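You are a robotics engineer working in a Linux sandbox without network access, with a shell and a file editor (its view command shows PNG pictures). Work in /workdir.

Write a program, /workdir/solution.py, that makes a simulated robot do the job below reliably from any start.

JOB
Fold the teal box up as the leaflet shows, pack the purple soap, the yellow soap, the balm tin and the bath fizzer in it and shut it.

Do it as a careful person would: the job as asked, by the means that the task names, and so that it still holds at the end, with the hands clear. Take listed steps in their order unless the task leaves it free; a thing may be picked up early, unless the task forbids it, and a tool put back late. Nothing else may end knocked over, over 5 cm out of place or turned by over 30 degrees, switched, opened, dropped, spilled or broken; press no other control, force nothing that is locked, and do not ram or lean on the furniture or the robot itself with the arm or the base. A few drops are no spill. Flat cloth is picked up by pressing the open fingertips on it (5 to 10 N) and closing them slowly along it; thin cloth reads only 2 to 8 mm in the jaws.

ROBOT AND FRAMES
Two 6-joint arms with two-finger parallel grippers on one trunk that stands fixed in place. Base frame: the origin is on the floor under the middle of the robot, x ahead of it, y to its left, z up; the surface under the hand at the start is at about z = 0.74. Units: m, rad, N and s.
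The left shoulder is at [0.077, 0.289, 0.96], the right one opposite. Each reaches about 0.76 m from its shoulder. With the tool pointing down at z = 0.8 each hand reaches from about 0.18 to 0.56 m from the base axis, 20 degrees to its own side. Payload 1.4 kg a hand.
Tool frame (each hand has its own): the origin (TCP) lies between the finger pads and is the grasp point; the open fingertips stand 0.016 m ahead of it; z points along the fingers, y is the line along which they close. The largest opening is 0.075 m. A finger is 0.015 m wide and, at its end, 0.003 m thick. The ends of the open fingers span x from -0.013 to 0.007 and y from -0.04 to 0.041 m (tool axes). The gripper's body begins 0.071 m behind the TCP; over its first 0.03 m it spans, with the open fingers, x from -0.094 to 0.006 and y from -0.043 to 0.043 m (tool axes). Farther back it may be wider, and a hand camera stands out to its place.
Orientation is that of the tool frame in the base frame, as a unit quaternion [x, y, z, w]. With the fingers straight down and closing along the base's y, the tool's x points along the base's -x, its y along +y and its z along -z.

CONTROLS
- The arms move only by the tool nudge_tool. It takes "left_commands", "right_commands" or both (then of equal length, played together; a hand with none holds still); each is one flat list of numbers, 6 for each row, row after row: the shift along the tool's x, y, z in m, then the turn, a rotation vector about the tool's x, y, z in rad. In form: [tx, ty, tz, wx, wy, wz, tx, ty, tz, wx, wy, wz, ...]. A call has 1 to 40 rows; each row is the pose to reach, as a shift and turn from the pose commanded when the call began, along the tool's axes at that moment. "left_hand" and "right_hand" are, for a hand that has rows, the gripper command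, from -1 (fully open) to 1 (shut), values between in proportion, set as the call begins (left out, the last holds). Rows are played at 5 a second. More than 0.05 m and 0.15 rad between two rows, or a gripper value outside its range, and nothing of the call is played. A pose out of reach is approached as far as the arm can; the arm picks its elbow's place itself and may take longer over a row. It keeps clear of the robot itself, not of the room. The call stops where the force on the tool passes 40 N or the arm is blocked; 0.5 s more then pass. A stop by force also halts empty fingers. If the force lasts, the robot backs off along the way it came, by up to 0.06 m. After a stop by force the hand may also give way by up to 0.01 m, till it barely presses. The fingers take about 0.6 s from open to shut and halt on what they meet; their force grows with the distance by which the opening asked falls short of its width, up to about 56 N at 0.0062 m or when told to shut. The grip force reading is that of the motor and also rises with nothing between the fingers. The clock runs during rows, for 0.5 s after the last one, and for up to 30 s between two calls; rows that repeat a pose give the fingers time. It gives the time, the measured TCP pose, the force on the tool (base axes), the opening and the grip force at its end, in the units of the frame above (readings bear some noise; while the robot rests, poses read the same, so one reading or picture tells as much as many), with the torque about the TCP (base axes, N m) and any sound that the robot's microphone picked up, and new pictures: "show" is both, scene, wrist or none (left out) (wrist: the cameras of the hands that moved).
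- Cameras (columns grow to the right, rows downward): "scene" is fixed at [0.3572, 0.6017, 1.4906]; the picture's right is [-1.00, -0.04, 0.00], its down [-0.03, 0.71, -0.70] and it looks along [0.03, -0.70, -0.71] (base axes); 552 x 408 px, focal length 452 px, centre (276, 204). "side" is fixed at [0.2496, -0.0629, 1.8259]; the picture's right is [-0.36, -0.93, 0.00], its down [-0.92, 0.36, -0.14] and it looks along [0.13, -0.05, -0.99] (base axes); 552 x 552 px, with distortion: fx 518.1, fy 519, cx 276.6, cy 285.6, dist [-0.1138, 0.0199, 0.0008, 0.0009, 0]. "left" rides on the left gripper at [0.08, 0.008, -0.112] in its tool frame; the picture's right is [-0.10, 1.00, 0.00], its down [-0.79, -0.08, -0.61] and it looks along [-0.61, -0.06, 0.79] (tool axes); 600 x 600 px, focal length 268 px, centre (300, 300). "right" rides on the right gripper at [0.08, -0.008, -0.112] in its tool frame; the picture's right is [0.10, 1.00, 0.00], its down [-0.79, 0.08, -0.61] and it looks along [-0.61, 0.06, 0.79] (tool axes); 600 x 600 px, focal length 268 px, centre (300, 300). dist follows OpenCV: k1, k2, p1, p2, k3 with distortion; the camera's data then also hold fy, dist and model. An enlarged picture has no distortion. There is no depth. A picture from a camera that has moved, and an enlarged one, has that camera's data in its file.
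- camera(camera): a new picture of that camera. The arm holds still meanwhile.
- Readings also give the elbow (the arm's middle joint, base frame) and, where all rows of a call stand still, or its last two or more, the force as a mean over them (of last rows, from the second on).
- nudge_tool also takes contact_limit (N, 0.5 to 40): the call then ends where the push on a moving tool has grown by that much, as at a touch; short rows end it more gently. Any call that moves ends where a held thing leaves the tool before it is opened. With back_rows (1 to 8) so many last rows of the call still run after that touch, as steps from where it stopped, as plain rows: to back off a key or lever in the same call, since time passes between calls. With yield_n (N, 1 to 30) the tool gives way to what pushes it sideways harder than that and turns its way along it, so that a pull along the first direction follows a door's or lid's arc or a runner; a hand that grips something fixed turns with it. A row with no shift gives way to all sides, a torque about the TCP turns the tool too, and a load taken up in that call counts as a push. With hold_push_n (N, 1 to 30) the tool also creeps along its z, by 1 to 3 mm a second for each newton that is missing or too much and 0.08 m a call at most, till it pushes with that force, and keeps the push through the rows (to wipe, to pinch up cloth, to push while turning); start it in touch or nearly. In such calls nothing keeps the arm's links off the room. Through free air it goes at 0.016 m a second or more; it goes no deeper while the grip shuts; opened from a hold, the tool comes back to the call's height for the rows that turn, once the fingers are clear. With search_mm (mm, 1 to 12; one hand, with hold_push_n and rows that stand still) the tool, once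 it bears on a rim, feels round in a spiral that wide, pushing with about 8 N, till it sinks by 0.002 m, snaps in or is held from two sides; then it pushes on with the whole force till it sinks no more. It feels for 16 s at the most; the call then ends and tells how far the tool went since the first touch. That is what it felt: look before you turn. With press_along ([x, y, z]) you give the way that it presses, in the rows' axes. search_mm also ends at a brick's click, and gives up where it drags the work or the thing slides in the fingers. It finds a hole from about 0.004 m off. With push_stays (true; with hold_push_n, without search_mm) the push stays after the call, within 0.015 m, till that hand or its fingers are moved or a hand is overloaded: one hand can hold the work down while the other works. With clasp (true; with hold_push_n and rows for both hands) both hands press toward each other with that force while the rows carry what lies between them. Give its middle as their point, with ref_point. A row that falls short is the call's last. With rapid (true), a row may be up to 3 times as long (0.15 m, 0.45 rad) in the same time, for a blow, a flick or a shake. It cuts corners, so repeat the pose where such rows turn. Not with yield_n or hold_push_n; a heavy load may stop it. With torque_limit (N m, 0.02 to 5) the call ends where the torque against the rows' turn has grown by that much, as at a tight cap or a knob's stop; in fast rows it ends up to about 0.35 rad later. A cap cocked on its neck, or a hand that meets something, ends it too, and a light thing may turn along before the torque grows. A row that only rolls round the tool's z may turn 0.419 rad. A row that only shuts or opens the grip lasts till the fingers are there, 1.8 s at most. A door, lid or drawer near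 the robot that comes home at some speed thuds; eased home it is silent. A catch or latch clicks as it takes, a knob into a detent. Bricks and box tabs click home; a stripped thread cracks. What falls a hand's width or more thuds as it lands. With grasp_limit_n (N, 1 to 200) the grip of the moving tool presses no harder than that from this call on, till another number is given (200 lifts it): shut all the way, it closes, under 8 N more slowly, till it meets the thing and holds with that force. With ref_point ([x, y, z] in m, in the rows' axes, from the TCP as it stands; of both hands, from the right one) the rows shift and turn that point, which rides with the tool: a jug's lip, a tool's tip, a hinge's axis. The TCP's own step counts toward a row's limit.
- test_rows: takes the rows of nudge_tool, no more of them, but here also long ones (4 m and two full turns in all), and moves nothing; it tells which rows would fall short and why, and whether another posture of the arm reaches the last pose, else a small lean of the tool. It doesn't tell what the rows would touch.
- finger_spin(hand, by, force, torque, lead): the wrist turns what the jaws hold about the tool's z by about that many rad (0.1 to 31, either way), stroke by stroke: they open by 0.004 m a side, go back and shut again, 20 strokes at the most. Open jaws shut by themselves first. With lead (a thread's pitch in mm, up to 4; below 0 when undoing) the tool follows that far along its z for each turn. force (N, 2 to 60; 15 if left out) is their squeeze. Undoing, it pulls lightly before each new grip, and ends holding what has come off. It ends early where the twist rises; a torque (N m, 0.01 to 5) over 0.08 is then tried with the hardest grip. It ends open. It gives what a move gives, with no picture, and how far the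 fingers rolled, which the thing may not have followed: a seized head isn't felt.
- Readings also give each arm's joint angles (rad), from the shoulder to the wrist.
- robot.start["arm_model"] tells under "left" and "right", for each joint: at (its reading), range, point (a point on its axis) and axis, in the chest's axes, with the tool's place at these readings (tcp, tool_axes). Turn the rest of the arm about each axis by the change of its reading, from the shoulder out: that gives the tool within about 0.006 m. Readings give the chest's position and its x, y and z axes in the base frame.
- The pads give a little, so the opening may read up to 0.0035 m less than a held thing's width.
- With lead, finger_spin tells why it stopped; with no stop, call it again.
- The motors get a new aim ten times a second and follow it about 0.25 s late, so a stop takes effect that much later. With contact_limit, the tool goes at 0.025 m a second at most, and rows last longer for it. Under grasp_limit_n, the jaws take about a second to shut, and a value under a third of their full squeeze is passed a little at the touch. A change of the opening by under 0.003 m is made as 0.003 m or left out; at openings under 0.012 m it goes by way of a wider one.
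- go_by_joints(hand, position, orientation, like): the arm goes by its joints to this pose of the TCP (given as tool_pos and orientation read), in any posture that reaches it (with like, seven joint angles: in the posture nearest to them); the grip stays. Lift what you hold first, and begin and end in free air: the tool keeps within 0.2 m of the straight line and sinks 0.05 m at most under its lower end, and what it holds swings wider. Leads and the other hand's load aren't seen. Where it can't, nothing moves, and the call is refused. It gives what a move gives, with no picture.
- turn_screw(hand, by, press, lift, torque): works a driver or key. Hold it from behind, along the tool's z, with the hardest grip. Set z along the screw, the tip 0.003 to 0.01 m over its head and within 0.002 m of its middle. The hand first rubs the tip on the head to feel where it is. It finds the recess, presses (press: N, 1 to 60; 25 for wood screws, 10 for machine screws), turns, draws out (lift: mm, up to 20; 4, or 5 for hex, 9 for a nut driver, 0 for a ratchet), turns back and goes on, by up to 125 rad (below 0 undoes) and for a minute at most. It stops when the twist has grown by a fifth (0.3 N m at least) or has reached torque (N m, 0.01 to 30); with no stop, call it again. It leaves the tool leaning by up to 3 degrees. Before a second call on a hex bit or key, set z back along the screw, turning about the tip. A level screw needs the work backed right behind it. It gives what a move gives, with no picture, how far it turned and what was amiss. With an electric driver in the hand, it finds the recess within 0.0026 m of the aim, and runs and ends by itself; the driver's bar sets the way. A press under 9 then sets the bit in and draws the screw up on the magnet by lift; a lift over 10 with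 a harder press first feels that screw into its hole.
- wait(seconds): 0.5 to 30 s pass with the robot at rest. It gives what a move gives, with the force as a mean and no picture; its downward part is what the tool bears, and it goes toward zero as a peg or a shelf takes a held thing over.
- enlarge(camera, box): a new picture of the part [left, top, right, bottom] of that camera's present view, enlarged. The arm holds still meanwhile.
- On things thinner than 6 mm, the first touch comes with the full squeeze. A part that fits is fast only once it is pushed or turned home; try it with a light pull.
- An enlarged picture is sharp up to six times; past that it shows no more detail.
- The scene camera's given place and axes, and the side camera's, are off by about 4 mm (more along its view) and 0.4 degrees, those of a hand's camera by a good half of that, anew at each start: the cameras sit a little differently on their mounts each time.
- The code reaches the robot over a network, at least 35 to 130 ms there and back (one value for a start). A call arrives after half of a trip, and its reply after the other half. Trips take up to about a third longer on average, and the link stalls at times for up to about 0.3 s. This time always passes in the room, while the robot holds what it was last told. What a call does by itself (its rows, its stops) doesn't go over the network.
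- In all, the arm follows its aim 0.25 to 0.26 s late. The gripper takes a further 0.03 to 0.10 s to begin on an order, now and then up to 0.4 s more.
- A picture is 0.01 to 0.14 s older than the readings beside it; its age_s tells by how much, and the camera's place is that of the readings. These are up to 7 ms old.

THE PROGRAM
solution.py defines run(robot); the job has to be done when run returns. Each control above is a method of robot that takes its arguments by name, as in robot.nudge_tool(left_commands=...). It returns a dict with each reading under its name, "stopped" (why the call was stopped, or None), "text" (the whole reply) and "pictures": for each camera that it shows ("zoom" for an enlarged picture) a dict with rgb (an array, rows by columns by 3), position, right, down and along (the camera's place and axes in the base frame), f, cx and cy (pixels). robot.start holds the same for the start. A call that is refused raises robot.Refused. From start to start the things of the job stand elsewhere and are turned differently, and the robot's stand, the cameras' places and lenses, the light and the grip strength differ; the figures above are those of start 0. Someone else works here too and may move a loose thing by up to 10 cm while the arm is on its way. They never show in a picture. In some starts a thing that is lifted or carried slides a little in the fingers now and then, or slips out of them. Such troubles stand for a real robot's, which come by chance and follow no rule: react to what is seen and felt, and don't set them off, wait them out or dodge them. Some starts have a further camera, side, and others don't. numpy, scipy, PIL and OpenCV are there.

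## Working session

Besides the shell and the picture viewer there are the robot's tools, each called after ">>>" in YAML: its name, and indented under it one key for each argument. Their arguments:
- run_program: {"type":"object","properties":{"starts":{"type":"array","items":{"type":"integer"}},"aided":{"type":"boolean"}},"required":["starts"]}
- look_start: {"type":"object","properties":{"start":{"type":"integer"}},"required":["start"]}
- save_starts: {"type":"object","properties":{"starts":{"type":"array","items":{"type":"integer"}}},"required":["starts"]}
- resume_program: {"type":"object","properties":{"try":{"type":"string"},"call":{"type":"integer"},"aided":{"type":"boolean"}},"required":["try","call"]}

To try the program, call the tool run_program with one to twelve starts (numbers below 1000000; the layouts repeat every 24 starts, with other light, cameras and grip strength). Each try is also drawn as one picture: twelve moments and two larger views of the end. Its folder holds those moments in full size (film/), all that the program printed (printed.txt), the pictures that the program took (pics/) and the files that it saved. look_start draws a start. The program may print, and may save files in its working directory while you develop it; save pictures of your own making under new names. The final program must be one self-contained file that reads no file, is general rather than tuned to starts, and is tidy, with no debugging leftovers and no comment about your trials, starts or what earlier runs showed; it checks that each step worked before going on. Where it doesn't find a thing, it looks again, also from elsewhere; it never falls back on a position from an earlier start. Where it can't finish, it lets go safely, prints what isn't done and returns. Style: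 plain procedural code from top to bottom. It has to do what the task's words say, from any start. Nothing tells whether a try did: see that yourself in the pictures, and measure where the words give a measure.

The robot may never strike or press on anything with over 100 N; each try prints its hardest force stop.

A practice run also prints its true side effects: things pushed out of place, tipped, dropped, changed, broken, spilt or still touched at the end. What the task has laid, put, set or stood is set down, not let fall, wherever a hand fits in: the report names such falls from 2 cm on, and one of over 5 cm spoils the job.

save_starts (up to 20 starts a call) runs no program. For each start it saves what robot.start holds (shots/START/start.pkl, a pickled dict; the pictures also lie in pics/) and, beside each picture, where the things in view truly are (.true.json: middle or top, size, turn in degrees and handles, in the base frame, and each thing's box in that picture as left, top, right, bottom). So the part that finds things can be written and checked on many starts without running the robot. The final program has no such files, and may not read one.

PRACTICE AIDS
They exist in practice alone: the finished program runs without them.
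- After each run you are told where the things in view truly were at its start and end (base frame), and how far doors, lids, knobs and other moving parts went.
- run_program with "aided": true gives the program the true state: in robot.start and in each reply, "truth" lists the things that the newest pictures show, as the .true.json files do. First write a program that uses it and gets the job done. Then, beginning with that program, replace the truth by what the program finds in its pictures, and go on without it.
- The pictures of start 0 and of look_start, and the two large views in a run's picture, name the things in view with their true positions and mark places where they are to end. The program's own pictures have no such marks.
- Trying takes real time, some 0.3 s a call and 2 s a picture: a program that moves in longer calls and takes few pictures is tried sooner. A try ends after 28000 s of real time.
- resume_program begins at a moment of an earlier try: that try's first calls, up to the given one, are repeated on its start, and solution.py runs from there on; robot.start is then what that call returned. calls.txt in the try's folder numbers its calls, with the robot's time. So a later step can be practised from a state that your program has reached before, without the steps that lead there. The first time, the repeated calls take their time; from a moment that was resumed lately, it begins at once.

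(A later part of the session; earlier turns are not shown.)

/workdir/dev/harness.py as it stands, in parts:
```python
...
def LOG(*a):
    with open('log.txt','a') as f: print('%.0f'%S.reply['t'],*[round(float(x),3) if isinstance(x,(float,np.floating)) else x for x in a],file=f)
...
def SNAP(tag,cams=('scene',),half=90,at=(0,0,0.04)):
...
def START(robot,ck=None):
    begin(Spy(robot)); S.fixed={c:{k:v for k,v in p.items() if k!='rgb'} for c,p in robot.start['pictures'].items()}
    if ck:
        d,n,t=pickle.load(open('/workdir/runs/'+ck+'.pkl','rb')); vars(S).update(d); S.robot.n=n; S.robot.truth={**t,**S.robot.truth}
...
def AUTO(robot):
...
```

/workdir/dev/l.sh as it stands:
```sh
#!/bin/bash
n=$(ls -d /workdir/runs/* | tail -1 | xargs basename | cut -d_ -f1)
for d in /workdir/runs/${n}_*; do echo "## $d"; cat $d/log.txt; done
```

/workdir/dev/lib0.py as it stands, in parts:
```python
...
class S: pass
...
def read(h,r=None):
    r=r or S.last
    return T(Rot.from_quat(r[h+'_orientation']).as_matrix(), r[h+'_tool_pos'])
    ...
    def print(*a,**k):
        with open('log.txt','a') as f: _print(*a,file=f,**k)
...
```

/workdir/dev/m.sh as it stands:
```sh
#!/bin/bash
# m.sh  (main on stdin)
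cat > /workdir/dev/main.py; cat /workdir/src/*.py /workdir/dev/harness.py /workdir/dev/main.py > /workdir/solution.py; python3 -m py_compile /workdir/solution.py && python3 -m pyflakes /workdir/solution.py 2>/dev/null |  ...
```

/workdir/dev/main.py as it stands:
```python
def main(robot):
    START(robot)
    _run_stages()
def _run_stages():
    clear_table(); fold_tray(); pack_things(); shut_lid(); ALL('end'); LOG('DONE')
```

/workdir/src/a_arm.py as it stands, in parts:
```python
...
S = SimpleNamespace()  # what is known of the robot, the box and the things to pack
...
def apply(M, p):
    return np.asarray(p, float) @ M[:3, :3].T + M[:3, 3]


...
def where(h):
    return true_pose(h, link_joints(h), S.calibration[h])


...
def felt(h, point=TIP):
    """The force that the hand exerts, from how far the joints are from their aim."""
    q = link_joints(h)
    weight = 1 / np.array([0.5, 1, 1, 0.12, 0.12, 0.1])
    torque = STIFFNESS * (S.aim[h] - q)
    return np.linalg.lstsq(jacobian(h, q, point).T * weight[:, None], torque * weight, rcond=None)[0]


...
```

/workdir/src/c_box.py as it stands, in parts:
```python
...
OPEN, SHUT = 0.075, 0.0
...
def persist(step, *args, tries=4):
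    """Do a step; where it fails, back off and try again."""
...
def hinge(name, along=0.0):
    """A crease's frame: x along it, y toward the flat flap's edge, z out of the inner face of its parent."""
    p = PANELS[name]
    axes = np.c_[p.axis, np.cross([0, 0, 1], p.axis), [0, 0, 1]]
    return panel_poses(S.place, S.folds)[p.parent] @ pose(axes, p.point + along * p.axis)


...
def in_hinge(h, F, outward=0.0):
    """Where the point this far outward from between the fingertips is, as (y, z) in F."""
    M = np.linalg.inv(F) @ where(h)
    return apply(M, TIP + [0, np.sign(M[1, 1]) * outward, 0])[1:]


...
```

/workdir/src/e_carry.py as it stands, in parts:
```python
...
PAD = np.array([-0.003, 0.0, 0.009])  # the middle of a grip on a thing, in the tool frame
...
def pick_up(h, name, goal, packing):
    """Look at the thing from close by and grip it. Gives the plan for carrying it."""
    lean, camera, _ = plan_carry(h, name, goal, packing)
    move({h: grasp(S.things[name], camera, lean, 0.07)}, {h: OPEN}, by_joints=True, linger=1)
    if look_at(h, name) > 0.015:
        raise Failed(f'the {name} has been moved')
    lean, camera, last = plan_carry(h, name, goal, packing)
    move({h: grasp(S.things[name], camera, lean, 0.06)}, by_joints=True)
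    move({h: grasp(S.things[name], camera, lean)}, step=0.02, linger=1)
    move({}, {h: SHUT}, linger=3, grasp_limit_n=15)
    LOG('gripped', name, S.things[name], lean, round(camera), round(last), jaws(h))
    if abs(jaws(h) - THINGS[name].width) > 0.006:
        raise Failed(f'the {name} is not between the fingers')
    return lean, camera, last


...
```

View /workdir/runs/119_start28/film.png

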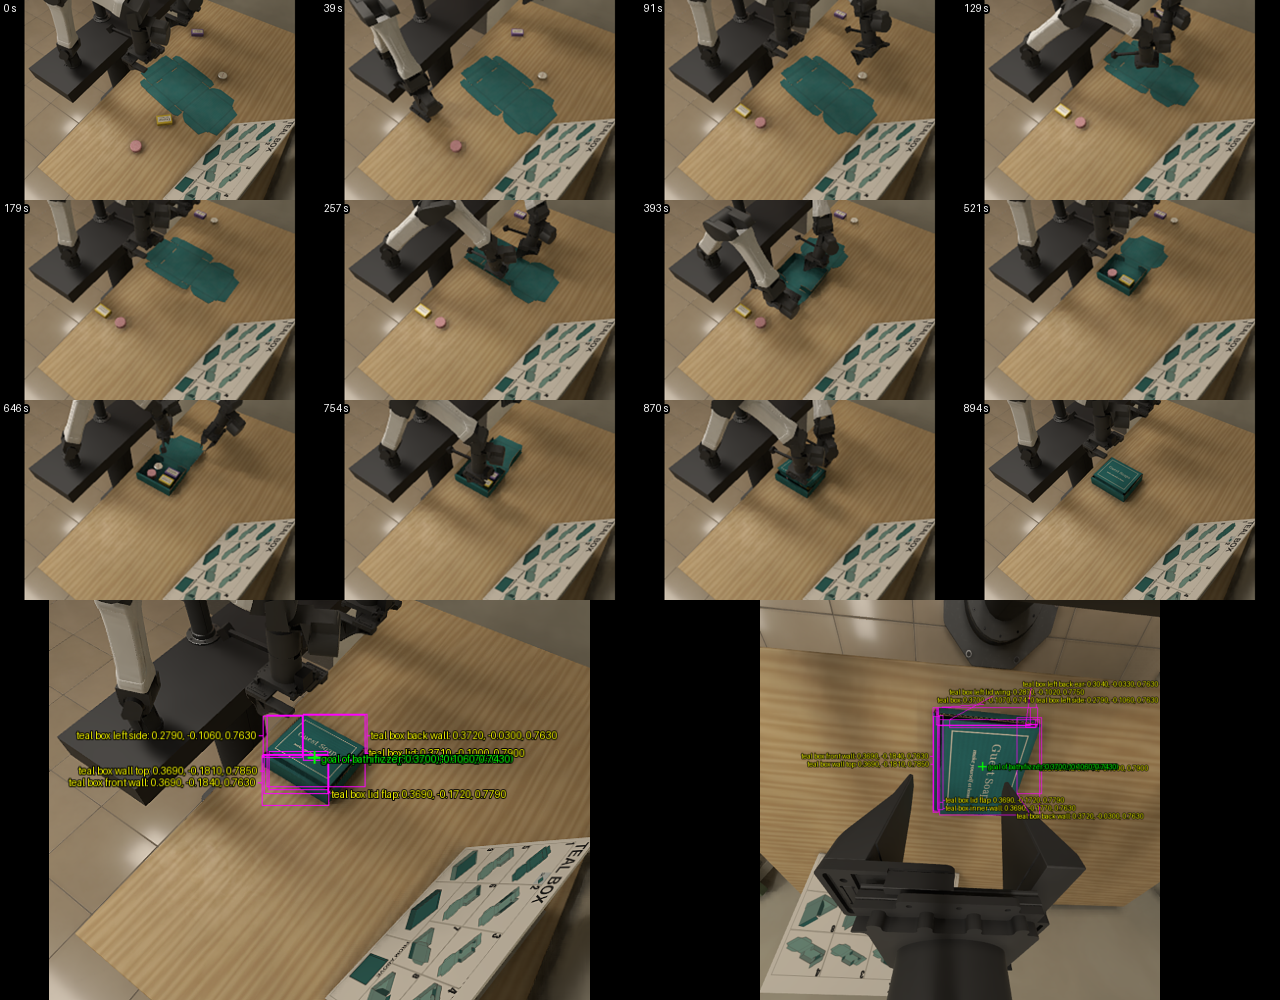

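```bash
cd /workdir; awk '/checkpoint back/{f=1} f' runs/119_start28/log.txt | cut -c1-170 | tail -20; echo; awk '/checkpoint back/{f=1} f' runs/119_start31/log.txt | cut -c1-170 | sed -n 5,16p; sed -n 38,52p runs/119_start24/calls.txt | cut -c1-200; ls runs/119_start24/pics | head -50 | tr '\n' ' '
```

```text
823 == checkpoint back call 559
824 state [46813, 33125, 18558, 13433, 11431, 14303]
826 found [ 0.375  -0.0637  1.5695] {'back': 19, 'lid': -1}
826 lid fw=89.3 iw=89.8 lbe=81.8 lfe=89.5 ls=88.9 lw=101.1 lid=-0.6 rw=99.9 tuck=49.6 wt=89.2 [[0.373, -0.07, 0.741], -1.0, 0]
827 found [ 0.375  -0.0636  1.5693] {'back': 20, 'lid': -2}
846 raised [ 0.3734 -0.0717  1.5712] 55.166 bw=90.6 lid=54.5 tuck=50.3 lw=101.0 rw=99.8 [-0.0431  0.0726] [ 0.1 -0.8 -2.8]
852 taken bw=90.6 lid=63.0 tuck=67.5 [-0.0058  0.0915] [-0.5  0.4 -0. ]
859 (25, 52) bw=88.9 lid=64.8 tuck=74.4 [-0.0094  0.0891] [-0.4  1.4 -0.8]
860 (25, 66) bw=88.9 lid=65.9 tuck=90.7 [-0.0135  0.0826] [-0.5  1.9 -0.3]
862 (23, 80) bw=88.9 lid=66.2 tuck=103.9 [-0.018   0.0777] [-0.3  2.2  0.4]
862 (20, 88) bw=88.9 lid=68.0 tuck=107.3 [-0.0204  0.073 ] [ 0.1  2.6 -0.4]
864 (17, 92) bw=88.9 lid=72.2 tuck=107.3 [-0.0183  0.0629] [ 0.3  2.7 -0.3]
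865 (14, 94) bw=88.9 lid=74.7 tuck=107.3 [-0.0176  0.0567] [ 0.8  3.  -0.6]
870 handed bw=88.9 lid=77.9 tuck=112.8 [-0.0179  0.0602] [ 0.1 -1.4 -6.1]
876 down bw=87.0 lid=88.1 tuck=89.9 [0.0083 0.0425] [ -1.1  -3.6 -13.5]
892 state [-19325, -13454, -11784, -11090, 17796, 17921]
894 found [ 0.371  -0.0987  1.5749] {'back': 123, 'lid': 76}
894 lid bw=86.7 fw=89.3 iw=89.7 lbe=89.3 lfe=89.5 ls=89.1 lw=101.0 lid=88.6 tuck=89.3 wt=89.3 [[0.37, -0.107, 0.741], -1.0, 0]
894 end bw=86.7 fw=89.3 iw=89.7 lbe=89.3 lfe=89.5 ls=89.1 lw=101.0 lid=88.6 tuck=89.3 wt=89.3 [[0.37, -0.107, 0.741], -1.0, 0]
894 DONE

861 found [ 0.3777 -0.0554  1.5659] {'back': 22, 'lid': -3}
879 raised [ 0.3774 -0.0652  1.5606] 54.829 bw=90.6 lid=54.2 tuck=49.9 lw=101.0 rw=99.0 [-0.041   0.0718] [ 0.1 -1.1 -2.5]
885 taken bw=90.6 lid=61.6 tuck=65.9 [-0.0067  0.095 ] [ 0.3  1.  -1.8]
892 (25, 52) bw=90.2 lid=64.3 tuck=77.6 [-0.0091  0.0849] [ 0.7  1.6 -1.3]
893 (25, 66) bw=90.2 lid=63.8 tuck=92.9 [-0.0145  0.0829] [ 0.7  1.9 -0.4]
894 (23, 80) bw=90.2 lid=64.2 tuck=103.0 [-0.0185  0.0799] [ 1.   2.7 -0.5]
895 (20, 88) bw=90.2 lid=67.0 tuck=107.1 [-0.0201  0.0722] [ 1.1  2.9 -0.4]
896 (17, 92) bw=90.2 lid=69.5 tuck=107.6 [-0.0192  0.0662] [ 1.2  3.2 -0.7]
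897 (14, 94) bw=90.2 lid=72.3 tuck=107.5 [-0.0184  0.0583] [ 1.   3.  -0.2]
902 handed bw=90.1 lid=81.7 tuck=95.1 [-0.0127  0.0546] [ 0.3 -0.2 -2.8]
907 down bw=89.3 lid=91.8 tuck=88.3 [0.014  0.0339] [-0.3 -0.2 -0.7]
923 state [-11001, -5969, -3160, -2671, 22591, 25550]
38 48.9 s camera
39 49.8 s nudge_tool
40 51.4 s nudge_tool
41 57.5 s nudge_tool
42 58.3 s nudge_tool
43 59.7 s nudge_tool
44 60.9 s nudge_tool
45 62.5 s nudge_tool
46 64.5 s nudge_tool
47 64.6 s camera
48 66.7 s nudge_tool
49 66.8 s camera
50 66.9 s camera
51 68.9 s nudge_tool
52 69.0 s camera
000_left.json 000_left.png 000_right.json 000_right.png 000_scene.json 000_scene.png 000_side.json 000_side.png 002_left.json 002_left.png 003_right.json 003_right.png 005_left.json 005_left.png 006_right.json 006_right.png 008_left.json 008_left.png 009_right.json 009_right.png 012_left.json 012_left.png 013_right.json 013_right.png 016_left.json 016_left.png 017_right.json 017_right.png 019_left.json 019_left.png 020_right.json 020_right.png 023_left.json 023_left.png 024_right.json 024_right.png 026_left.json 026_left.png 027_right.json 027_right.png 030_right.json 030_right.png 041_right.json 041_right.png 045_right.json 045_right.png 056_right.json 056_right.png 058_left.json 058_left.png 
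```

```bash
cd /workdir; ls runs/119_start28/pics/*.png | tail -22 | xargs -n1 basename | tr '\n' ' '; cat dev/s.sh dev/sheet.py
```

```text
622_right.png 633_right.png 634_left.png 637_left.png 642_left.png 644_left.png 646_left.png 648_left.png 650_left.png 652_left.png 655_left.png 661_left.png 666_left.png 667_right.png 669_left.png 670_right.png 671_left.png 672_right.png 673_scene.png 674_left.png 675_right.png 676_scene.png #!/bin/bash
# contact sheet of the last run's snaps: s.sh cols size [glob]
n=$(ls -d /workdir/runs/* | tail -1 | xargs basename | cut -d_ -f1)
python3 /workdir/dev/sheet.py /tmp/s.png $1 $2 1.4 /workdir/runs/${n}_*/snap${3:-*}.png
import sys,cv2,numpy as np
# sheet.py out cols size gain files...
out,cols,size,gain=sys.argv[1],int(sys.argv[2]),int(sys.argv[3]),float(sys.argv[4]); fs=sys.argv[5:]
ims=[]
for f in fs:
    im=cv2.imread(f); h,w=im.shape[:2]; im=cv2.resize(im,(size,int(size*h/w)),interpolation=cv2.INTER_AREA)
    im=(255*(im/255.)**(1/gain)).astype(np.uint8)
    cv2.putText(im,f.split('/')[-1][:-4],(4,14),0,0.5,(0,255,255),1); ims.append(im)
H=max(i.shape[0] for i in ims); rows=(len(ims)+cols-1)//cols
W=np.zeros((rows*H,cols*size,3),np.uint8)
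for i,im in enumerate(ims): W[i//cols*H:i//cols*H+im.shape[0],i%cols*size:(i%cols+1)*size]=im
cv2.imwrite(out,W)
```

```bash
cd /workdir; d=runs/119_start28/pics; python3 dev/sheet.py /tmp/s.png 2 600 1.8 $d/655_left.png $d/661_left.png $d/666_right.png $d/670_right.png; python3 - <<'EOF'
import cv2,glob
f=sorted(glob.glob('/workdir/runs/119_start28/film/*.png')); print(f[-4:])
EOF
```

```text
['/workdir/runs/119_start28/film/08_646s.png', '/workdir/runs/119_start28/film/09_754s.png', '/workdir/runs/119_start28/film/10_870s.png', '/workdir/runs/119_start28/film/11_894s.png'][ WARN:0@0.052] global loadsave.cpp:275 findDecoder imread_('runs/119_start28/pics/666_right.png'): can't open/read file: check file path/integrity
Traceback (most recent call last):
  File "/workdir/dev/sheet.py", line 6, in <module>
    im=cv2.imread(f); h,w=im.shape[:2]; im=cv2.resize(im,(size,int(size*h/w)),interpolation=cv2.INTER_AREA)
                          ^^^^^^^^
AttributeError: 'NoneType' object has no attribute 'shape'
```

View /tmp/s.png

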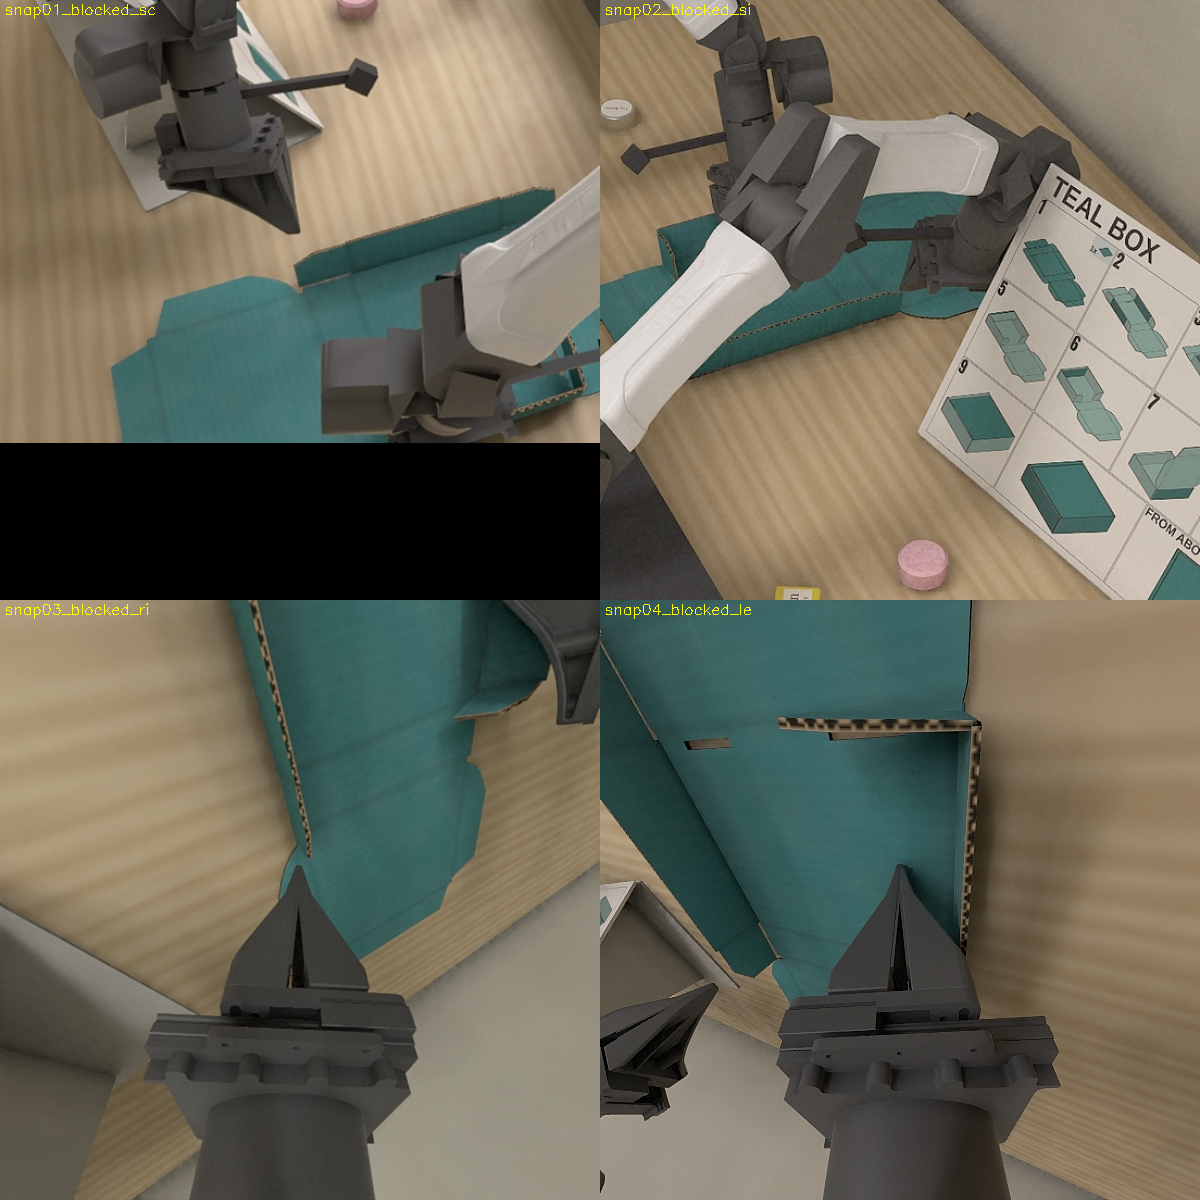

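```bash
cd /workdir; d=runs/119_start28/pics; python3 dev/sheet.py /tmp/s.png 2 550 1.8 $d/652_left.png $d/661_left.png $d/670_right.png runs/119_start28/film/11_894s.png
```

```text
(no output)
```

View /tmp/s.png

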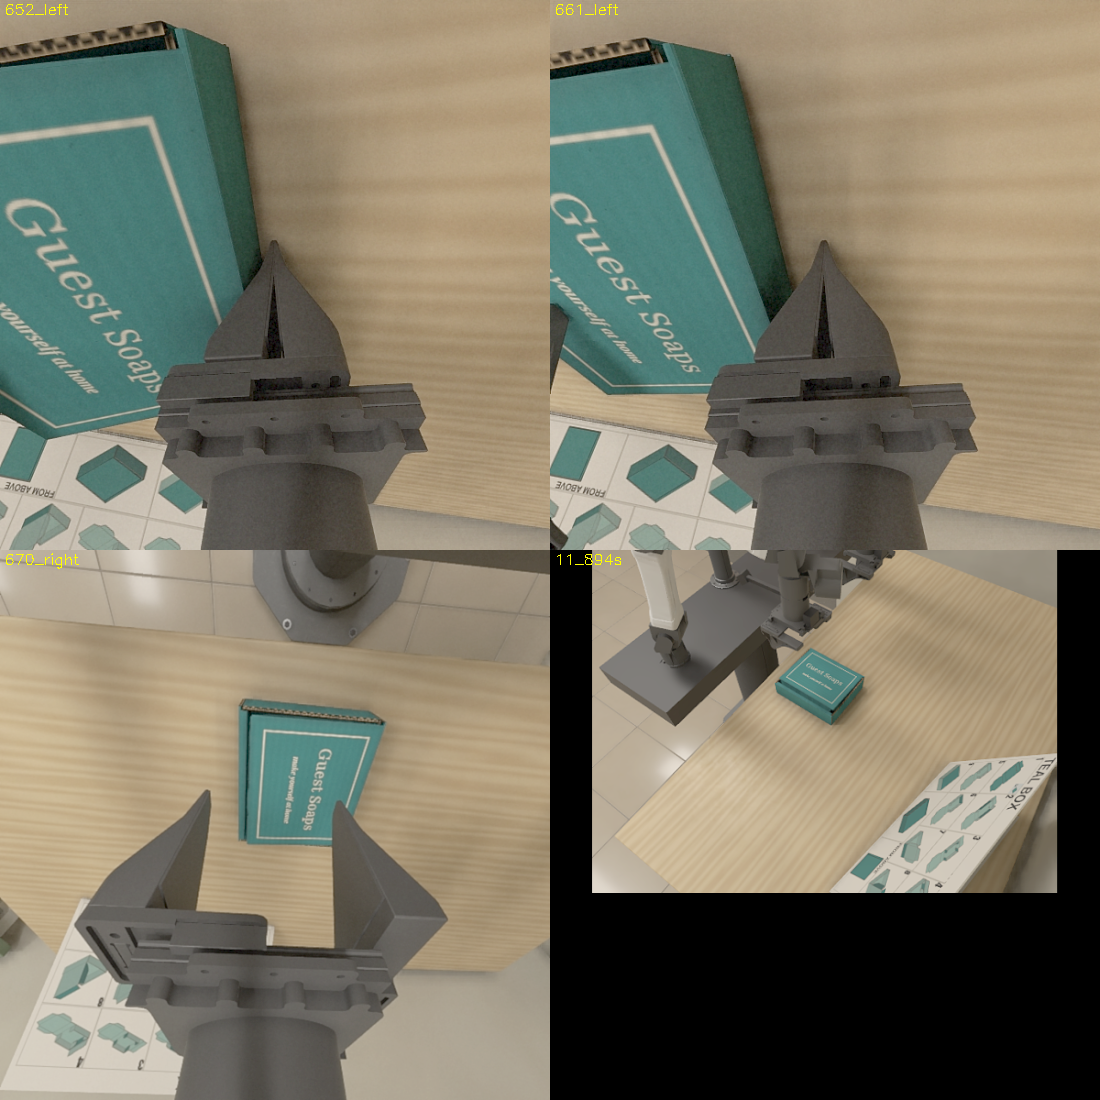

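```bash
cd /workdir; dev/m.sh <<'EOF'
def TELL_LID(tag):
    t={}
    for c in ('left','right','scene','side'):
        try: S.robot.camera(camera=c); t.update(S.robot.fresh)
        except Exception: pass
    LOG(tag,{k:(v.get('now') if 'now' in v else v['centre']) for k,v in t.items() if k in('box','back wall','lid','tuck','left wing','right wing','right side','right back ear','purple soap','yellow soap')}, in_hinge('right', hinge('front'), 0.017), felt('right').round(1))
    if tag in ((14,94),'handed','down',(20,88)): SNAP('x',('scene',),50,(0,0,0.04))
def main(robot):
    AUTO(robot)
    persist(shut_box,tries=1)
EOF
```

```text
(no output)
```

>>> resume_program:
  try: "119_start28"
  call: 559
  aided: true

```text
start 28: the program ran to its end; ended at 895 s after 94 calls; force stops 0; side effects: none; picture: runs/120_start28/film.png
truly, at the start (base frame, m): teal box middle [0.456, -0.064, 0.741], turned -102.0 degrees; purple soap middle [0.367, 0.288, 0.751], turned 32.0 degrees; teal box inside top [0.458, -0.064, 0.743], turned -102.0 degrees; yellow soap middle [0.516, -0.263, 0.751], turned -139.0 degrees; balm tin middle [0.615, 0.089, 0.75], turned 100.0 degrees; bath fizzer middle [0.488, -0.423, 0.752], turned 87.0 degrees; teal box right front ear middle [0.334, -0.152, 0.741], turned to -0.0 degrees (shut 90.0, open 0.0); teal box left front ear middle [0.383, 0.068, 0.741], turned to -0.0 degrees (shut 90.0, open 0.0); teal box right side middle [0.432, -0.174, 0.741], turned to 0.0 degrees (shut 90.0, open 0.0); teal box inner wall middle [0.312, -0.032, 0.741], turned to 0.0 degrees (shut 90.0, open 0.0); teal box wall top middle [0.336, -0.037, 0.741], turned to -0.0 degrees (shut 90.0, open 0.0); teal box front wall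 middle [0.36, -0.042, 0.741], turned to -0.0 degrees (shut 90.0, open 0.0); teal box left side middle [0.481, 0.047, 0.741], turned to 0.0 degrees (shut 90.0, open 0.0); teal box right back ear middle [0.527, -0.195, 0.741], turned to 0.0 degrees (shut 90.0, open 0.0); teal box back wall middle [0.552, -0.085, 0.741], turned to -0.0 degrees (shut 90.0, open 0.0); teal box left back ear middle [0.576, 0.026, 0.741], turned to 0.0 degrees (shut 90.0, open 0.0)
truly, at the end (base frame, m): teal box middle [0.374, -0.082, 0.741], turned -2.0 degrees; teal box inside top [0.374, -0.08, 0.743], turned -2.0 degrees; teal box wall top middle [0.371, -0.155, 0.785], turned to 89.2 degrees (shut 90.0, open 0.0); teal box left lid wing middle [0.29, -0.075, 0.767], turned to 101.0 degrees (shut 90.0, open 0.0); teal box lid middle [0.374, -0.075, 0.783], turned to 93.1 degrees (shut 90.0, open 0.0); teal box left side middle [0.282, -0.079, 0.763], turned to 89.2 degrees (shut 90.0, open 0.0); teal box lid flap middle [0.372, -0.147, 0.764], turned to 86.6 degrees (shut 90.0, open 0.0); teal box inner wall middle [0.371, -0.151, 0.763], turned to 89.8 degrees (shut 90.0, open 0.0); teal box front wall middle [0.371, -0.158, 0.763], turned to 89.3 degrees (shut 90.0, open 0.0); teal box left back ear middle [0.309, -0.006, 0.763], turned to 89.4 degrees (shut 90.0, open 0.0); teal box back wall middle [0.376, -0.004, 0.763], turned to 88.0 degrees (shut 90.0, open 0.0); teal box right lid wing middle [0.458, -0.08, 0.767], turned to 99.8 degrees (shut 90.0, open 0.0); teal box right side middle [0.465, -0.084, 0.763], turned to 89.2 degrees (shut 90.0, open 0.0); teal box right back ear middle [0.443, -0.01, 0.763], turned to 89.4 degrees (shut 90.0, open 0.0)
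truly, parts that move: teal box right front ear turns from 90 (shut) to 0 (open) degrees: -0 at the start, -2.4 to 158.4 on the way, 89.5 at the end; teal box left front ear turns from 90 (shut) to 0 (open) degrees: -0 at the start, -3.1 to 146.7 on the way, 89.5 at the end; teal box right side turns from 90 (shut) to 0 (open) degrees: 0 at the start, 0 to 135.5 on the way, 89.2 at the end; teal box inner wall turns from 90 (shut) to 0 (open) degrees: 0 at the start, 0 to 109.3 on the way, 89.8 at the end; teal box wall top turns from 90 (shut) to 0 (open) degrees: -0 at the start, -0 to 98 on the way, 89.2 at the end; teal box front wall turns from 90 (shut) to 0 (open) degrees: -0 at the start, -0 to 92.1 on the way, 89.3 at the end; teal box left side turns from 90 (shut) to 0 (open) degrees: 0 at the start, 0 to 135.9 on the way, 89.2 at the end; teal box right back ear turns from 90 (shut) to 0 (open) degrees: 0 at the start, -2.4 to 148.3 on the way, 89.4 at the end
```

```bash
cd /workdir; dev/l.sh | grep -v "LOOK True\|from" | cut -c1-330; dev/s.sh 2 550
```

```text
## /workdir/runs/120_start28
824 state [46770, 33033, 18476, 13385, 11402, 14306]
826 found [ 0.3752 -0.0632  1.5697] {'back': 20, 'lid': -2}
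826 lid fw=89.3 iw=89.8 lbe=81.8 lfe=89.5 ls=88.9 lw=101.1 lid=-0.6 rw=99.9 tuck=49.6 wt=89.2 [[0.373, -0.07, 0.741], -1.0, 0]
827 found [ 0.3752 -0.0632  1.5698] {'back': 20, 'lid': -2}
846 raised [ 0.3742 -0.0715  1.5664] 54.141 bw=90.6 lid=53.5 tuck=50.2 lw=101.1 rw=99.9 [-0.0406  0.0718] [ 0.2 -1.4 -3. ]
852 taken {'box': [0.374, -0.081, 0.741], 'purple soap': [0.414, -0.044, 0.754], 'yellow soap': [0.412, -0.099, 0.754], 'tuck': 67.3, 'lid': 62.4, 'back wall': 90.6, 'right back ear': 90.0, 'left wing': 101.1, 'right wing': 99.9, 'right side': 89.1} [-0.0062  0.0931] [-0.1  0.6 -0.3]
860 (25, 52) {'box': [0.374, -0.081, 0.741], 'yellow soap': [0.412, -0.099, 0.754], 'back wall': 88.8, 'tuck': 75.8, 'lid': 64.8, 'left wing': 101.1, 'right wing': 99.9, 'right side': 89.1} [-0.0101  0.0889] [-0.4  1.1 -0.2]
862 (25, 66) {'box': [0.374, -0.081, 0.741], 'yellow soap': [0.412, -0.099, 0.754], 'back wall': 88.8, 'tuck': 91.6, 'lid': 65.2, 'left wing': 101.1, 'right wing': 99.9, 'right side': 89.1} [-0.0138  0.0841] [-0.4  1.7 -0. ]
863 (23, 80) {'box': [0.374, -0.081, 0.741], 'yellow soap': [0.412, -0.099, 0.754], 'back wall': 88.8, 'tuck': 104.7, 'lid': 67.0, 'left wing': 101.1, 'right wing': 99.9, 'right side': 89.1} [-0.0183  0.0769] [-0.5  1.7  1.2]
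864 (20, 88) {'box': [0.374, -0.081, 0.741], 'yellow soap': [0.412, -0.099, 0.754], 'back wall': 88.8, 'tuck': 105.4, 'lid': 68.1, 'left wing': 101.1, 'right wing': 99.8, 'right side': 89.1} [-0.0195  0.0735] [ 0.1  2.6 -0. ]
865 (17, 92) {'box': [0.374, -0.081, 0.741], 'purple soap': [0.414, -0.044, 0.754], 'yellow soap': [0.412, -0.099, 0.754], 'back wall': 88.8, 'tuck': 105.5, 'lid': 71.9, 'right back ear': 89.4, 'left wing': 101.1, 'right wing': 99.8, 'right side': 89.1} [-0.0179  0.0644] [ 0.1  3.  -0.5]
867 (14, 94) {'box': [0.374, -0.081, 0.741], 'purple soap': [0.414, -0.044, 0.754], 'yellow soap': [0.412, -0.099, 0.754], 'back wall': 88.8, 'tuck': 105.5, 'lid': 74.6, 'right back ear': 89.4, 'left wing': 101.1, 'right wing': 99.8, 'right side': 89.1} [-0.0169  0.0575] [ 0.3  3.6 -1.4]
872 handed {'box': [0.374, -0.081, 0.741], 'yellow soap': [0.412, -0.099, 0.754], 'back wall': 89.2, 'tuck': 93.6, 'lid': 83.5, 'right back ear': 89.5, 'left wing': 101.0, 'right wing': 99.8, 'right side': 89.1} [-0.0124  0.0524] [ 0.  -0.7 -1.7]
877 down {'box': [0.374, -0.082, 0.741], 'back wall': 88.1, 'tuck': 86.7, 'right back ear': 89.4, 'lid': 93.1, 'left wing': 101.0, 'right wing': 99.8, 'right side': 89.2} [0.0154 0.0333] [-0.5 -0.7  0.5]
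893 state [-8870, -3200, -2582, -3546, 24961, 27691]
894 found [ 0.3747 -0.074   1.5615] {'back': 87, 'lid': 91}
894 lid bw=88.0 fw=89.3 iw=89.8 lbe=89.4 ls=89.2 lw=101.0 lid=93.1 rbe=89.4 rs=89.2 rw=99.8 tuck=86.6 wt=89.2 [[0.374, -0.082, 0.741], -2.0, 0]
```

View /tmp/s.png

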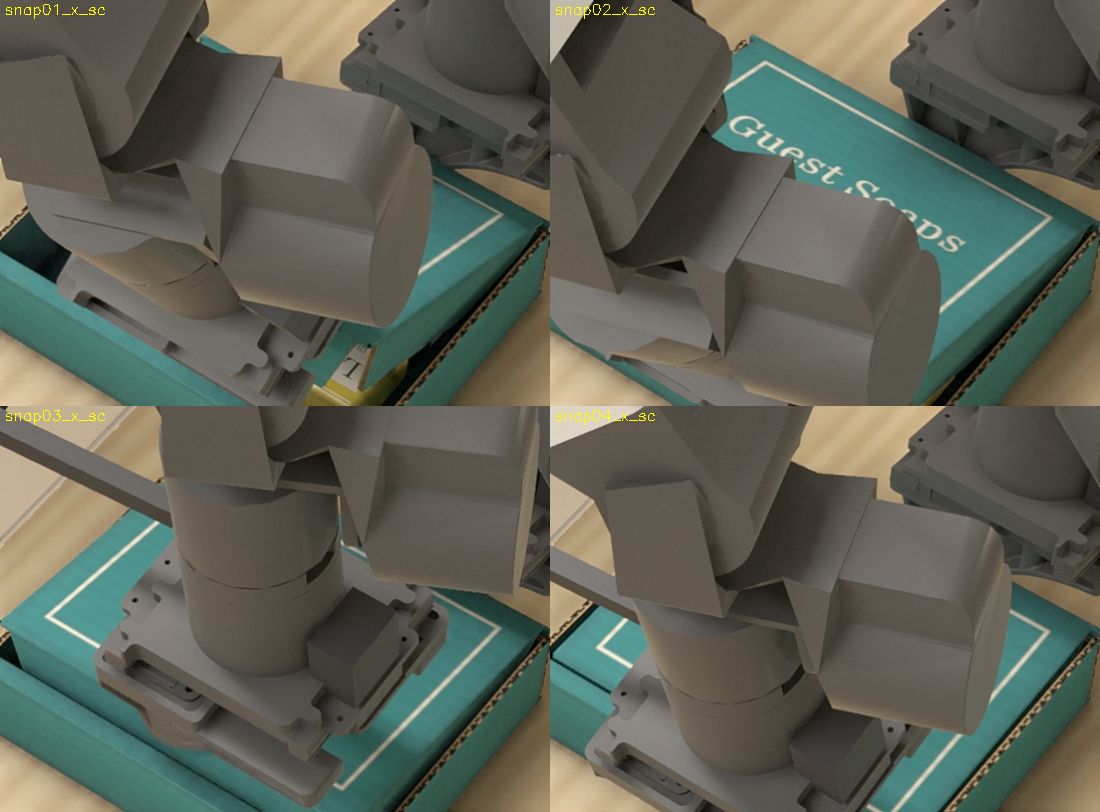

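```bash
cd /workdir; d=runs/119_start24/pics; python3 dev/sheet.py /tmp/s.png 2 550 1.5 $d/045_right.png $d/056_right.png runs/119_start24/film/0[23]*.png; ls runs/119_start24/film; sed -n 34,44p runs/119_start24/calls.txt; grep -h -B1 " ears " runs/11[39]_*/log.txt | grep -v "^--" | sed 's/\[[^]]*\]//g; s/ back ear/be/g; s/ front ear/fe/g' | paste - - | cut -c1-170 | head -40
```

```text
00_0s.png
01_11s.png
02_34s.png
03_47s.png
04_72s.png
05_84s.png
06_105s.png
07_121s.png
08_147s.png
09_165s.png
10_197s.png
11_213s.png
34 44.6 s nudge_tool
35 44.6 s camera
36 46.9 s nudge_tool
37 48.9 s nudge_tool
38 48.9 s camera
39 49.8 s nudge_tool
40 51.4 s nudge_tool
41 57.5 s nudge_tool
42 58.3 s nudge_tool
43 59.7 s nudge_tool
44 60.9 s nudge_tool
260 found  {'left side': 74, 'leftbe': 83, 'leftfe': 82}	260 ears lbe=82.3 lfe=87.0 ls=72.8 rs=79.0 , -87.0, 0]
310 found  {'right side': 73, 'rightbe': 85, 'rightfe': 88}	310 ears lbe=82.3 lfe=87.0 ls=72.8 rbe=82.1 rfe=88.9 rs=72.1 , -87.0, 0]
313 found  {'left side': 77, 'leftbe': 84, 'leftfe': 75}	313 ears lbe=83.3 lfe=85.5 ls=73.7 rbe=-0.6 rfe=-0.6 rs=82.0 , -88.0, 0]
365 found  {'right side': 74, 'rightbe': 85, 'rightfe': 87}	365 ears lbe=83.3 lfe=85.5 ls=73.7 rbe=85.0 rfe=88.7 rs=72.0 , -88.0, 0]
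289 found  {'left side': 74, 'leftbe': 83, 'leftfe': 81}	289 ears lbe=81.1 lfe=86.2 ls=73.3 rbe=-1.3 rfe=-1.3 rs=79.9 , -93.0, 0]
340 found  {'right side': 74, 'rightbe': 86, 'rightfe': 86}	340 ears lbe=81.1 lfe=86.2 ls=73.3 rbe=83.3 rfe=89.9 rs=72.4 , -93.0, 0]
280 found  {'left side': 77, 'leftbe': 84, 'leftfe': 75}	280 ears lbe=81.7 lfe=86.1 ls=73.1 rbe=-0.8 rfe=-0.6 rs=78.9 , -93.0, 0]
330 found  {'right side': 73, 'rightbe': 87, 'rightfe': 87}	330 ears lbe=81.7 lfe=86.1 ls=73.1 rbe=87.3 rfe=85.2 rs=70.9 , -92.0, 0]
285 found  {'left side': 74, 'leftbe': 85, 'leftfe': 79}	285 ears lbe=82.6 lfe=85.9 ls=73.5 rbe=-1.3 rfe=-1.3 rs=79.8 , -89.0, 0]
335 found  {'right side': 74, 'rightbe': 87, 'rightfe': 87}	335 ears lbe=82.6 lfe=85.9 ls=73.5 rbe=84.2 rfe=89.2 rs=72.7 , -89.0, 0]
297 found  {'left side': 73, 'leftbe': 83, 'leftfe': 79}	297 ears lbe=81.4 lfe=86.9 ls=72.9 rbe=-1.0 rfe=-1.1 rs=79.8 , -93.0, 0]
347 found  {'right side': 73, 'rightbe': 85, 'rightfe': 86}	347 ears lbe=81.4 lfe=86.9 ls=72.9 rbe=86.5 rfe=89.8 rs=71.9 , -93.0, 0]
282 found  {'left side': 77, 'leftbe': 83, 'leftfe': 77}	282 ears lbe=81.4 lfe=86.5 ls=73.1 rbe=-1.0 rfe=-1.0 rs=80.7 , -87.0, 0]
332 found  {'right side': 82, 'rightbe': 85, 'rightfe': 24}	332 ears lbe=81.3 lfe=86.4 ls=73.1 rbe=75.2 rfe=21.2 rs=81.0 , -87.0, 0]
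332 !!FAILED fold_ears  the right ears do not stay in	367 found  {'right side': 73, 'rightbe': 85, 'rightfe': 88}
367 ears lbe=81.3 lfe=86.4 ls=73.1 rbe=75.2 rfe=92.2 rs=70.5 , -87.0, 0]	285 found  {'left side': 74, 'leftbe': 83, 'leftfe': 84}
285 ears lbe=81.8 lfe=84.6 ls=73.3 rbe=-1.2 rfe=-1.2 rs=80.0 , -94.0, 0]	334 found  {'right side': 73, 'rightbe': 85, 'rightfe': 86}
334 ears lbe=81.8 lfe=84.6 ls=73.3 rbe=85.5 rfe=91.6 rs=71.4 , -94.0, 0]	319 found  {'left side': 77, 'leftbe': 83, 'leftfe': 78}
319 ears lbe=83.3 lfe=85.1 ls=73.3 rbe=-0.9 rfe=-0.9 rs=80.8 , -92.0, 0]	369 found  {'right side': 74, 'rightbe': 91, 'rightfe': 86}
369 ears lbe=83.3 lfe=85.1 ls=73.3 rbe=85.7 rfe=89.4 rs=71.9 , -92.0, 0]	246 found  {'left side': 76, 'leftbe': 86, 'leftfe': 76}
246 ears lbe=84.2 lfe=83.8 ls=73.8 rbe=-1.3 rfe=-1.3 rs=80.0 , -90.0, 0]	296 found  {'right side': 74, 'rightbe': 86, 'rightfe': 87}
296 ears lbe=84.2 lfe=83.8 ls=73.8 rbe=83.4 rfe=90.1 rs=72.2 , -90.0, 0]	269 found  {'left side': 73, 'leftbe': 84, 'leftfe': 76}
269 ears lbe=82.3 lfe=86.8 ls=72.6 rbe=-1.1 rfe=-1.1 rs=80.3 , -88.0, 0]	318 found  {'right side': 74, 'rightbe': 85, 'rightfe': 87}
318 ears lbe=82.3 lfe=86.8 ls=72.6 rbe=81.1 rfe=85.7 rs=72.2 , -88.0, 0]	
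```

View /tmp/s.png

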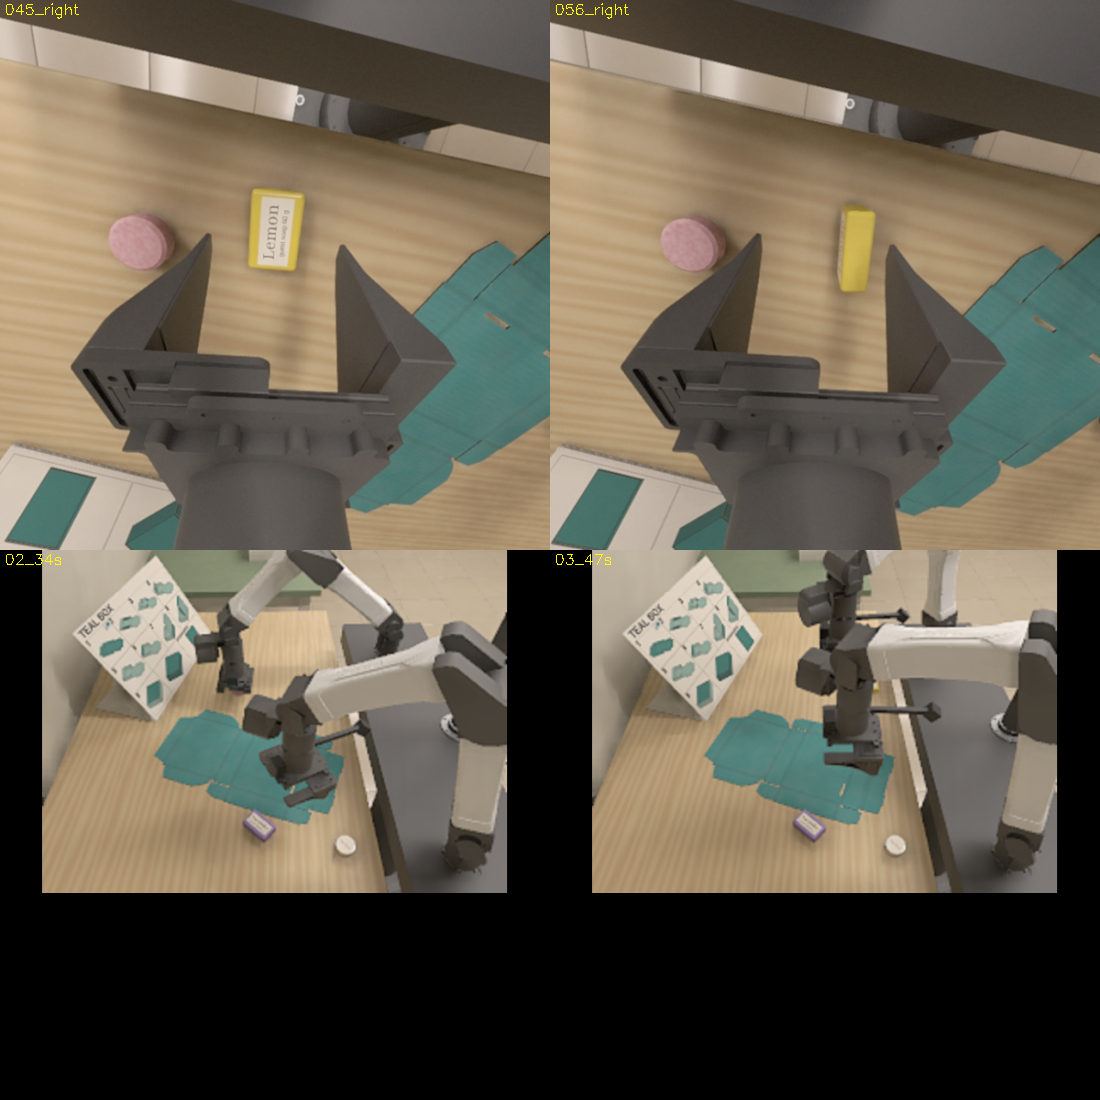

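```bash
cd /workdir; python3 - <<'EOF'
p='src/e_carry.py'; s=open(p).read()
s=s.replace("""    move({}, {h: SHUT}, linger=3, grasp_limit_n=15)
""","""    LOG('round', name, apply(where(h), PAD), felt(h).round(1), S.reply[h + '_ft_force'], np.degrees(S.aim[h]).round())
    move({}, {h: SHUT}, linger=3, grasp_limit_n=15)
""")
open(p,'w').write(s)
EOF
dev/m.sh <<'EOF'
_move=move
def move(paths,gap=None,**k):
    shut=gap and not paths and min(gap.values())==0
    if shut: SNAP('before',('right',))
    _move(paths,gap,**k)
    if shut: SNAP('after',('right',)); LOG(S.reply['text'][:100], S.reply['text'][-300:])
def main(robot):
    START(robot)
    persist(find_blank); LOG(S.calibration['right'])
    for name in ('bath fizzer','yellow soap'):
        persist(park, name, tries=1)
EOF
```

```text
(no output)
```

>>> run_program:
  starts: [24]
  aided: true

```text
start 24: the program ran to its end; ended at 65 s after 52 calls; force stops 0; side effects: none; picture: runs/121_start24/film.png
truly, at the start (base frame, m): teal box middle [0.394, 0.01, 0.741], turned -111.0 degrees; purple soap middle [0.426, 0.179, 0.751], turned 137.0 degrees; teal box inside top [0.396, 0.009, 0.743], turned -111.0 degrees; yellow soap middle [0.253, -0.265, 0.751], turned -175.0 degrees; balm tin middle [0.245, 0.231, 0.75], turned 130.0 degrees; bath fizzer middle [0.486, -0.266, 0.752], turned 159.0 degrees; teal box right side middle [0.354, -0.096, 0.741], turned to 0.0 degrees (shut 90.0, open 0.0); teal box right front ear middle [0.26, -0.06, 0.741], turned to -0.0 degrees (shut 90.0, open 0.0); teal box right back ear middle [0.445, -0.13, 0.741], turned to 0.0 degrees (shut 90.0, open 0.0); teal box left front ear middle [0.34, 0.151, 0.741], turned to -0.0 degrees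 (shut 90.0, open 0.0); teal box front wall middle [0.302, 0.045, 0.741], turned to -0.0 degrees (shut 90.0, open 0.0); teal box wall top middle [0.279, 0.054, 0.741], turned to -0.0 degrees (shut 90.0, open 0.0); teal box inner wall middle [0.256, 0.062, 0.741], turned to 0.0 degrees (shut 90.0, open 0.0); teal box left side middle [0.434, 0.116, 0.741], turned to 0.0 degrees (shut 90.0, open 0.0); teal box back wall middle [0.486, -0.025, 0.741], turned to -0.0 degrees (shut 90.0, open 0.0); teal box right lid wing middle [0.538, -0.156, 0.741], turned to 0.0 degrees (shut 90.0, open 0.0)
truly, at the end (base frame, m): teal box middle [0.394, 0.01, 0.741], turned -111.0 degrees; purple soap middle [0.426, 0.179, 0.751], turned 137.0 degrees; teal box inside top [0.396, 0.009, 0.743], turned -111.0 degrees; yellow soap middle [0.389, -0.374, 0.751], turned -180.0 degrees; balm tin middle [0.245, 0.231, 0.75], turned 130.0 degrees; bath fizzer middle [0.283, -0.373, 0.752], turned 58.0 degrees; teal box left front ear middle [0.34, 0.151, 0.741], turned to -0.0 degrees (shut 90.0, open 0.0); teal box right side middle [0.354, -0.096, 0.741], turned to 0.0 degrees (shut 90.0, open 0.0); teal box right front ear middle [0.26, -0.06, 0.741], turned to -0.0 degrees (shut 90.0, open 0.0); teal box wall top middle [0.279, 0.054, 0.741], turned to -0.0 degrees (shut 90.0, open 0.0); teal box inner wall middle [0.256, 0.062, 0.741], turned to 0.0 degrees (shut 90.0, open 0.0); teal box front wall middle [0.302, 0.045, 0.741], turned to -0.0 degrees (shut 90.0, open 0.0); teal box left side middle [0.434, 0.116, 0.741], turned to 0.0 degrees (shut 90.0, open 0.0); teal box right back ear middle [0.445, -0.13, 0.741], turned to 0.0 degrees (shut 90.0, open 0.0); teal box back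 wall middle [0.486, -0.025, 0.741], turned to -0.0 degrees (shut 90.0, open 0.0); teal box left back ear middle [0.525, 0.081, 0.741], turned to 0.0 degrees (shut 90.0, open 0.0)
truly, parts that move: teal box right side turns from 90 (shut) to 0 (open) degrees: 0 at the start, 0 to 0 on the way, 0 at the end; teal box right front ear turns from 90 (shut) to 0 (open) degrees: -0 at the start, -0 to -0 on the way, -0 at the end; teal box right back ear turns from 90 (shut) to 0 (open) degrees: 0 at the start, 0 to 0 on the way, 0 at the end; teal box left front ear turns from 90 (shut) to 0 (open) degrees: -0 at the start, -0 to -0 on the way, -0 at the end; teal box front wall turns from 90 (shut) to 0 (open) degrees: -0 at the start, -0 to -0 on the way, -0 at the end; teal box wall top turns from 90 (shut) to 0 (open) degrees: -0 at the start, -0 to -0 on the way, -0 at the end; teal box inner wall turns from 90 (shut) to 0 (open) degrees: 0 at the start, 0 to 0 on the way, 0 at the end; teal box left side turns from 90 (shut) to 0 (open) degrees: 0 at the start, 0 to 0 on the way, 0 at the end
```

```bash
cd /workdir; dev/l.sh | grep -v "LOOK True\|from" | cut -c1-230 | grep -v "^left_\|^chest\|^right_e"; dev/s.sh 2 450
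```

```text
## /workdir/runs/121_start24
21 [-0.0057  0.0035 -0.0065  0.0126 -0.0202  0.0413 -0.0001 -0.0001 -0.0015 -0.0036 -0.     -0.0001  0.0029  0.0005  0.0012]
30 round bath fizzer [ 0.4844 -0.2667  0.7536] [-0.3  0.6  0.8] [1.9, 0.6, 1.8] [ 11.  49.  86.  45.  91. -77.]
34 t: 33.6
lef 
right_finger_force: 14.4
right_joint angles: [0.176, 0.852, 0.0, 1.513, 0.77, 1.599, -1.353]
right joints allow a turn about the tool's z of: [3.491, -0.698]
34 gripped bath fizzer [ 0.4851 -0.2633  2.8489] 0 265 162 0.045
40 down bath fizzer 0.045 [ 0.2768 -0.3708  0.7526] [0.2 0.3 0.8]
44 lies bath fizzer 0.003
51 round yellow soap [ 0.2462 -0.2635  0.7528] [0.6 0.  2. ] [0.1, -0.1, 2.0] [ 10.  29. 129.  36.  90.   2.]
55 t: 54.8
right_finger_force: 14.3
right_joint angles: [0.166, 0.511, 0.0, 2.267, 0.621, 1.567, 0.026]
right joints allow a turn about the tool's z of: [2.094, -2.094]
55 gripped yellow soap [ 0.2494 -0.2629  0.088 ] 15 185 180 0.042
59 down yellow soap 0.042 [ 0.3802 -0.3715  0.7519] [0.2 0.2 0.5]
63 lies yellow soap 0.007
```

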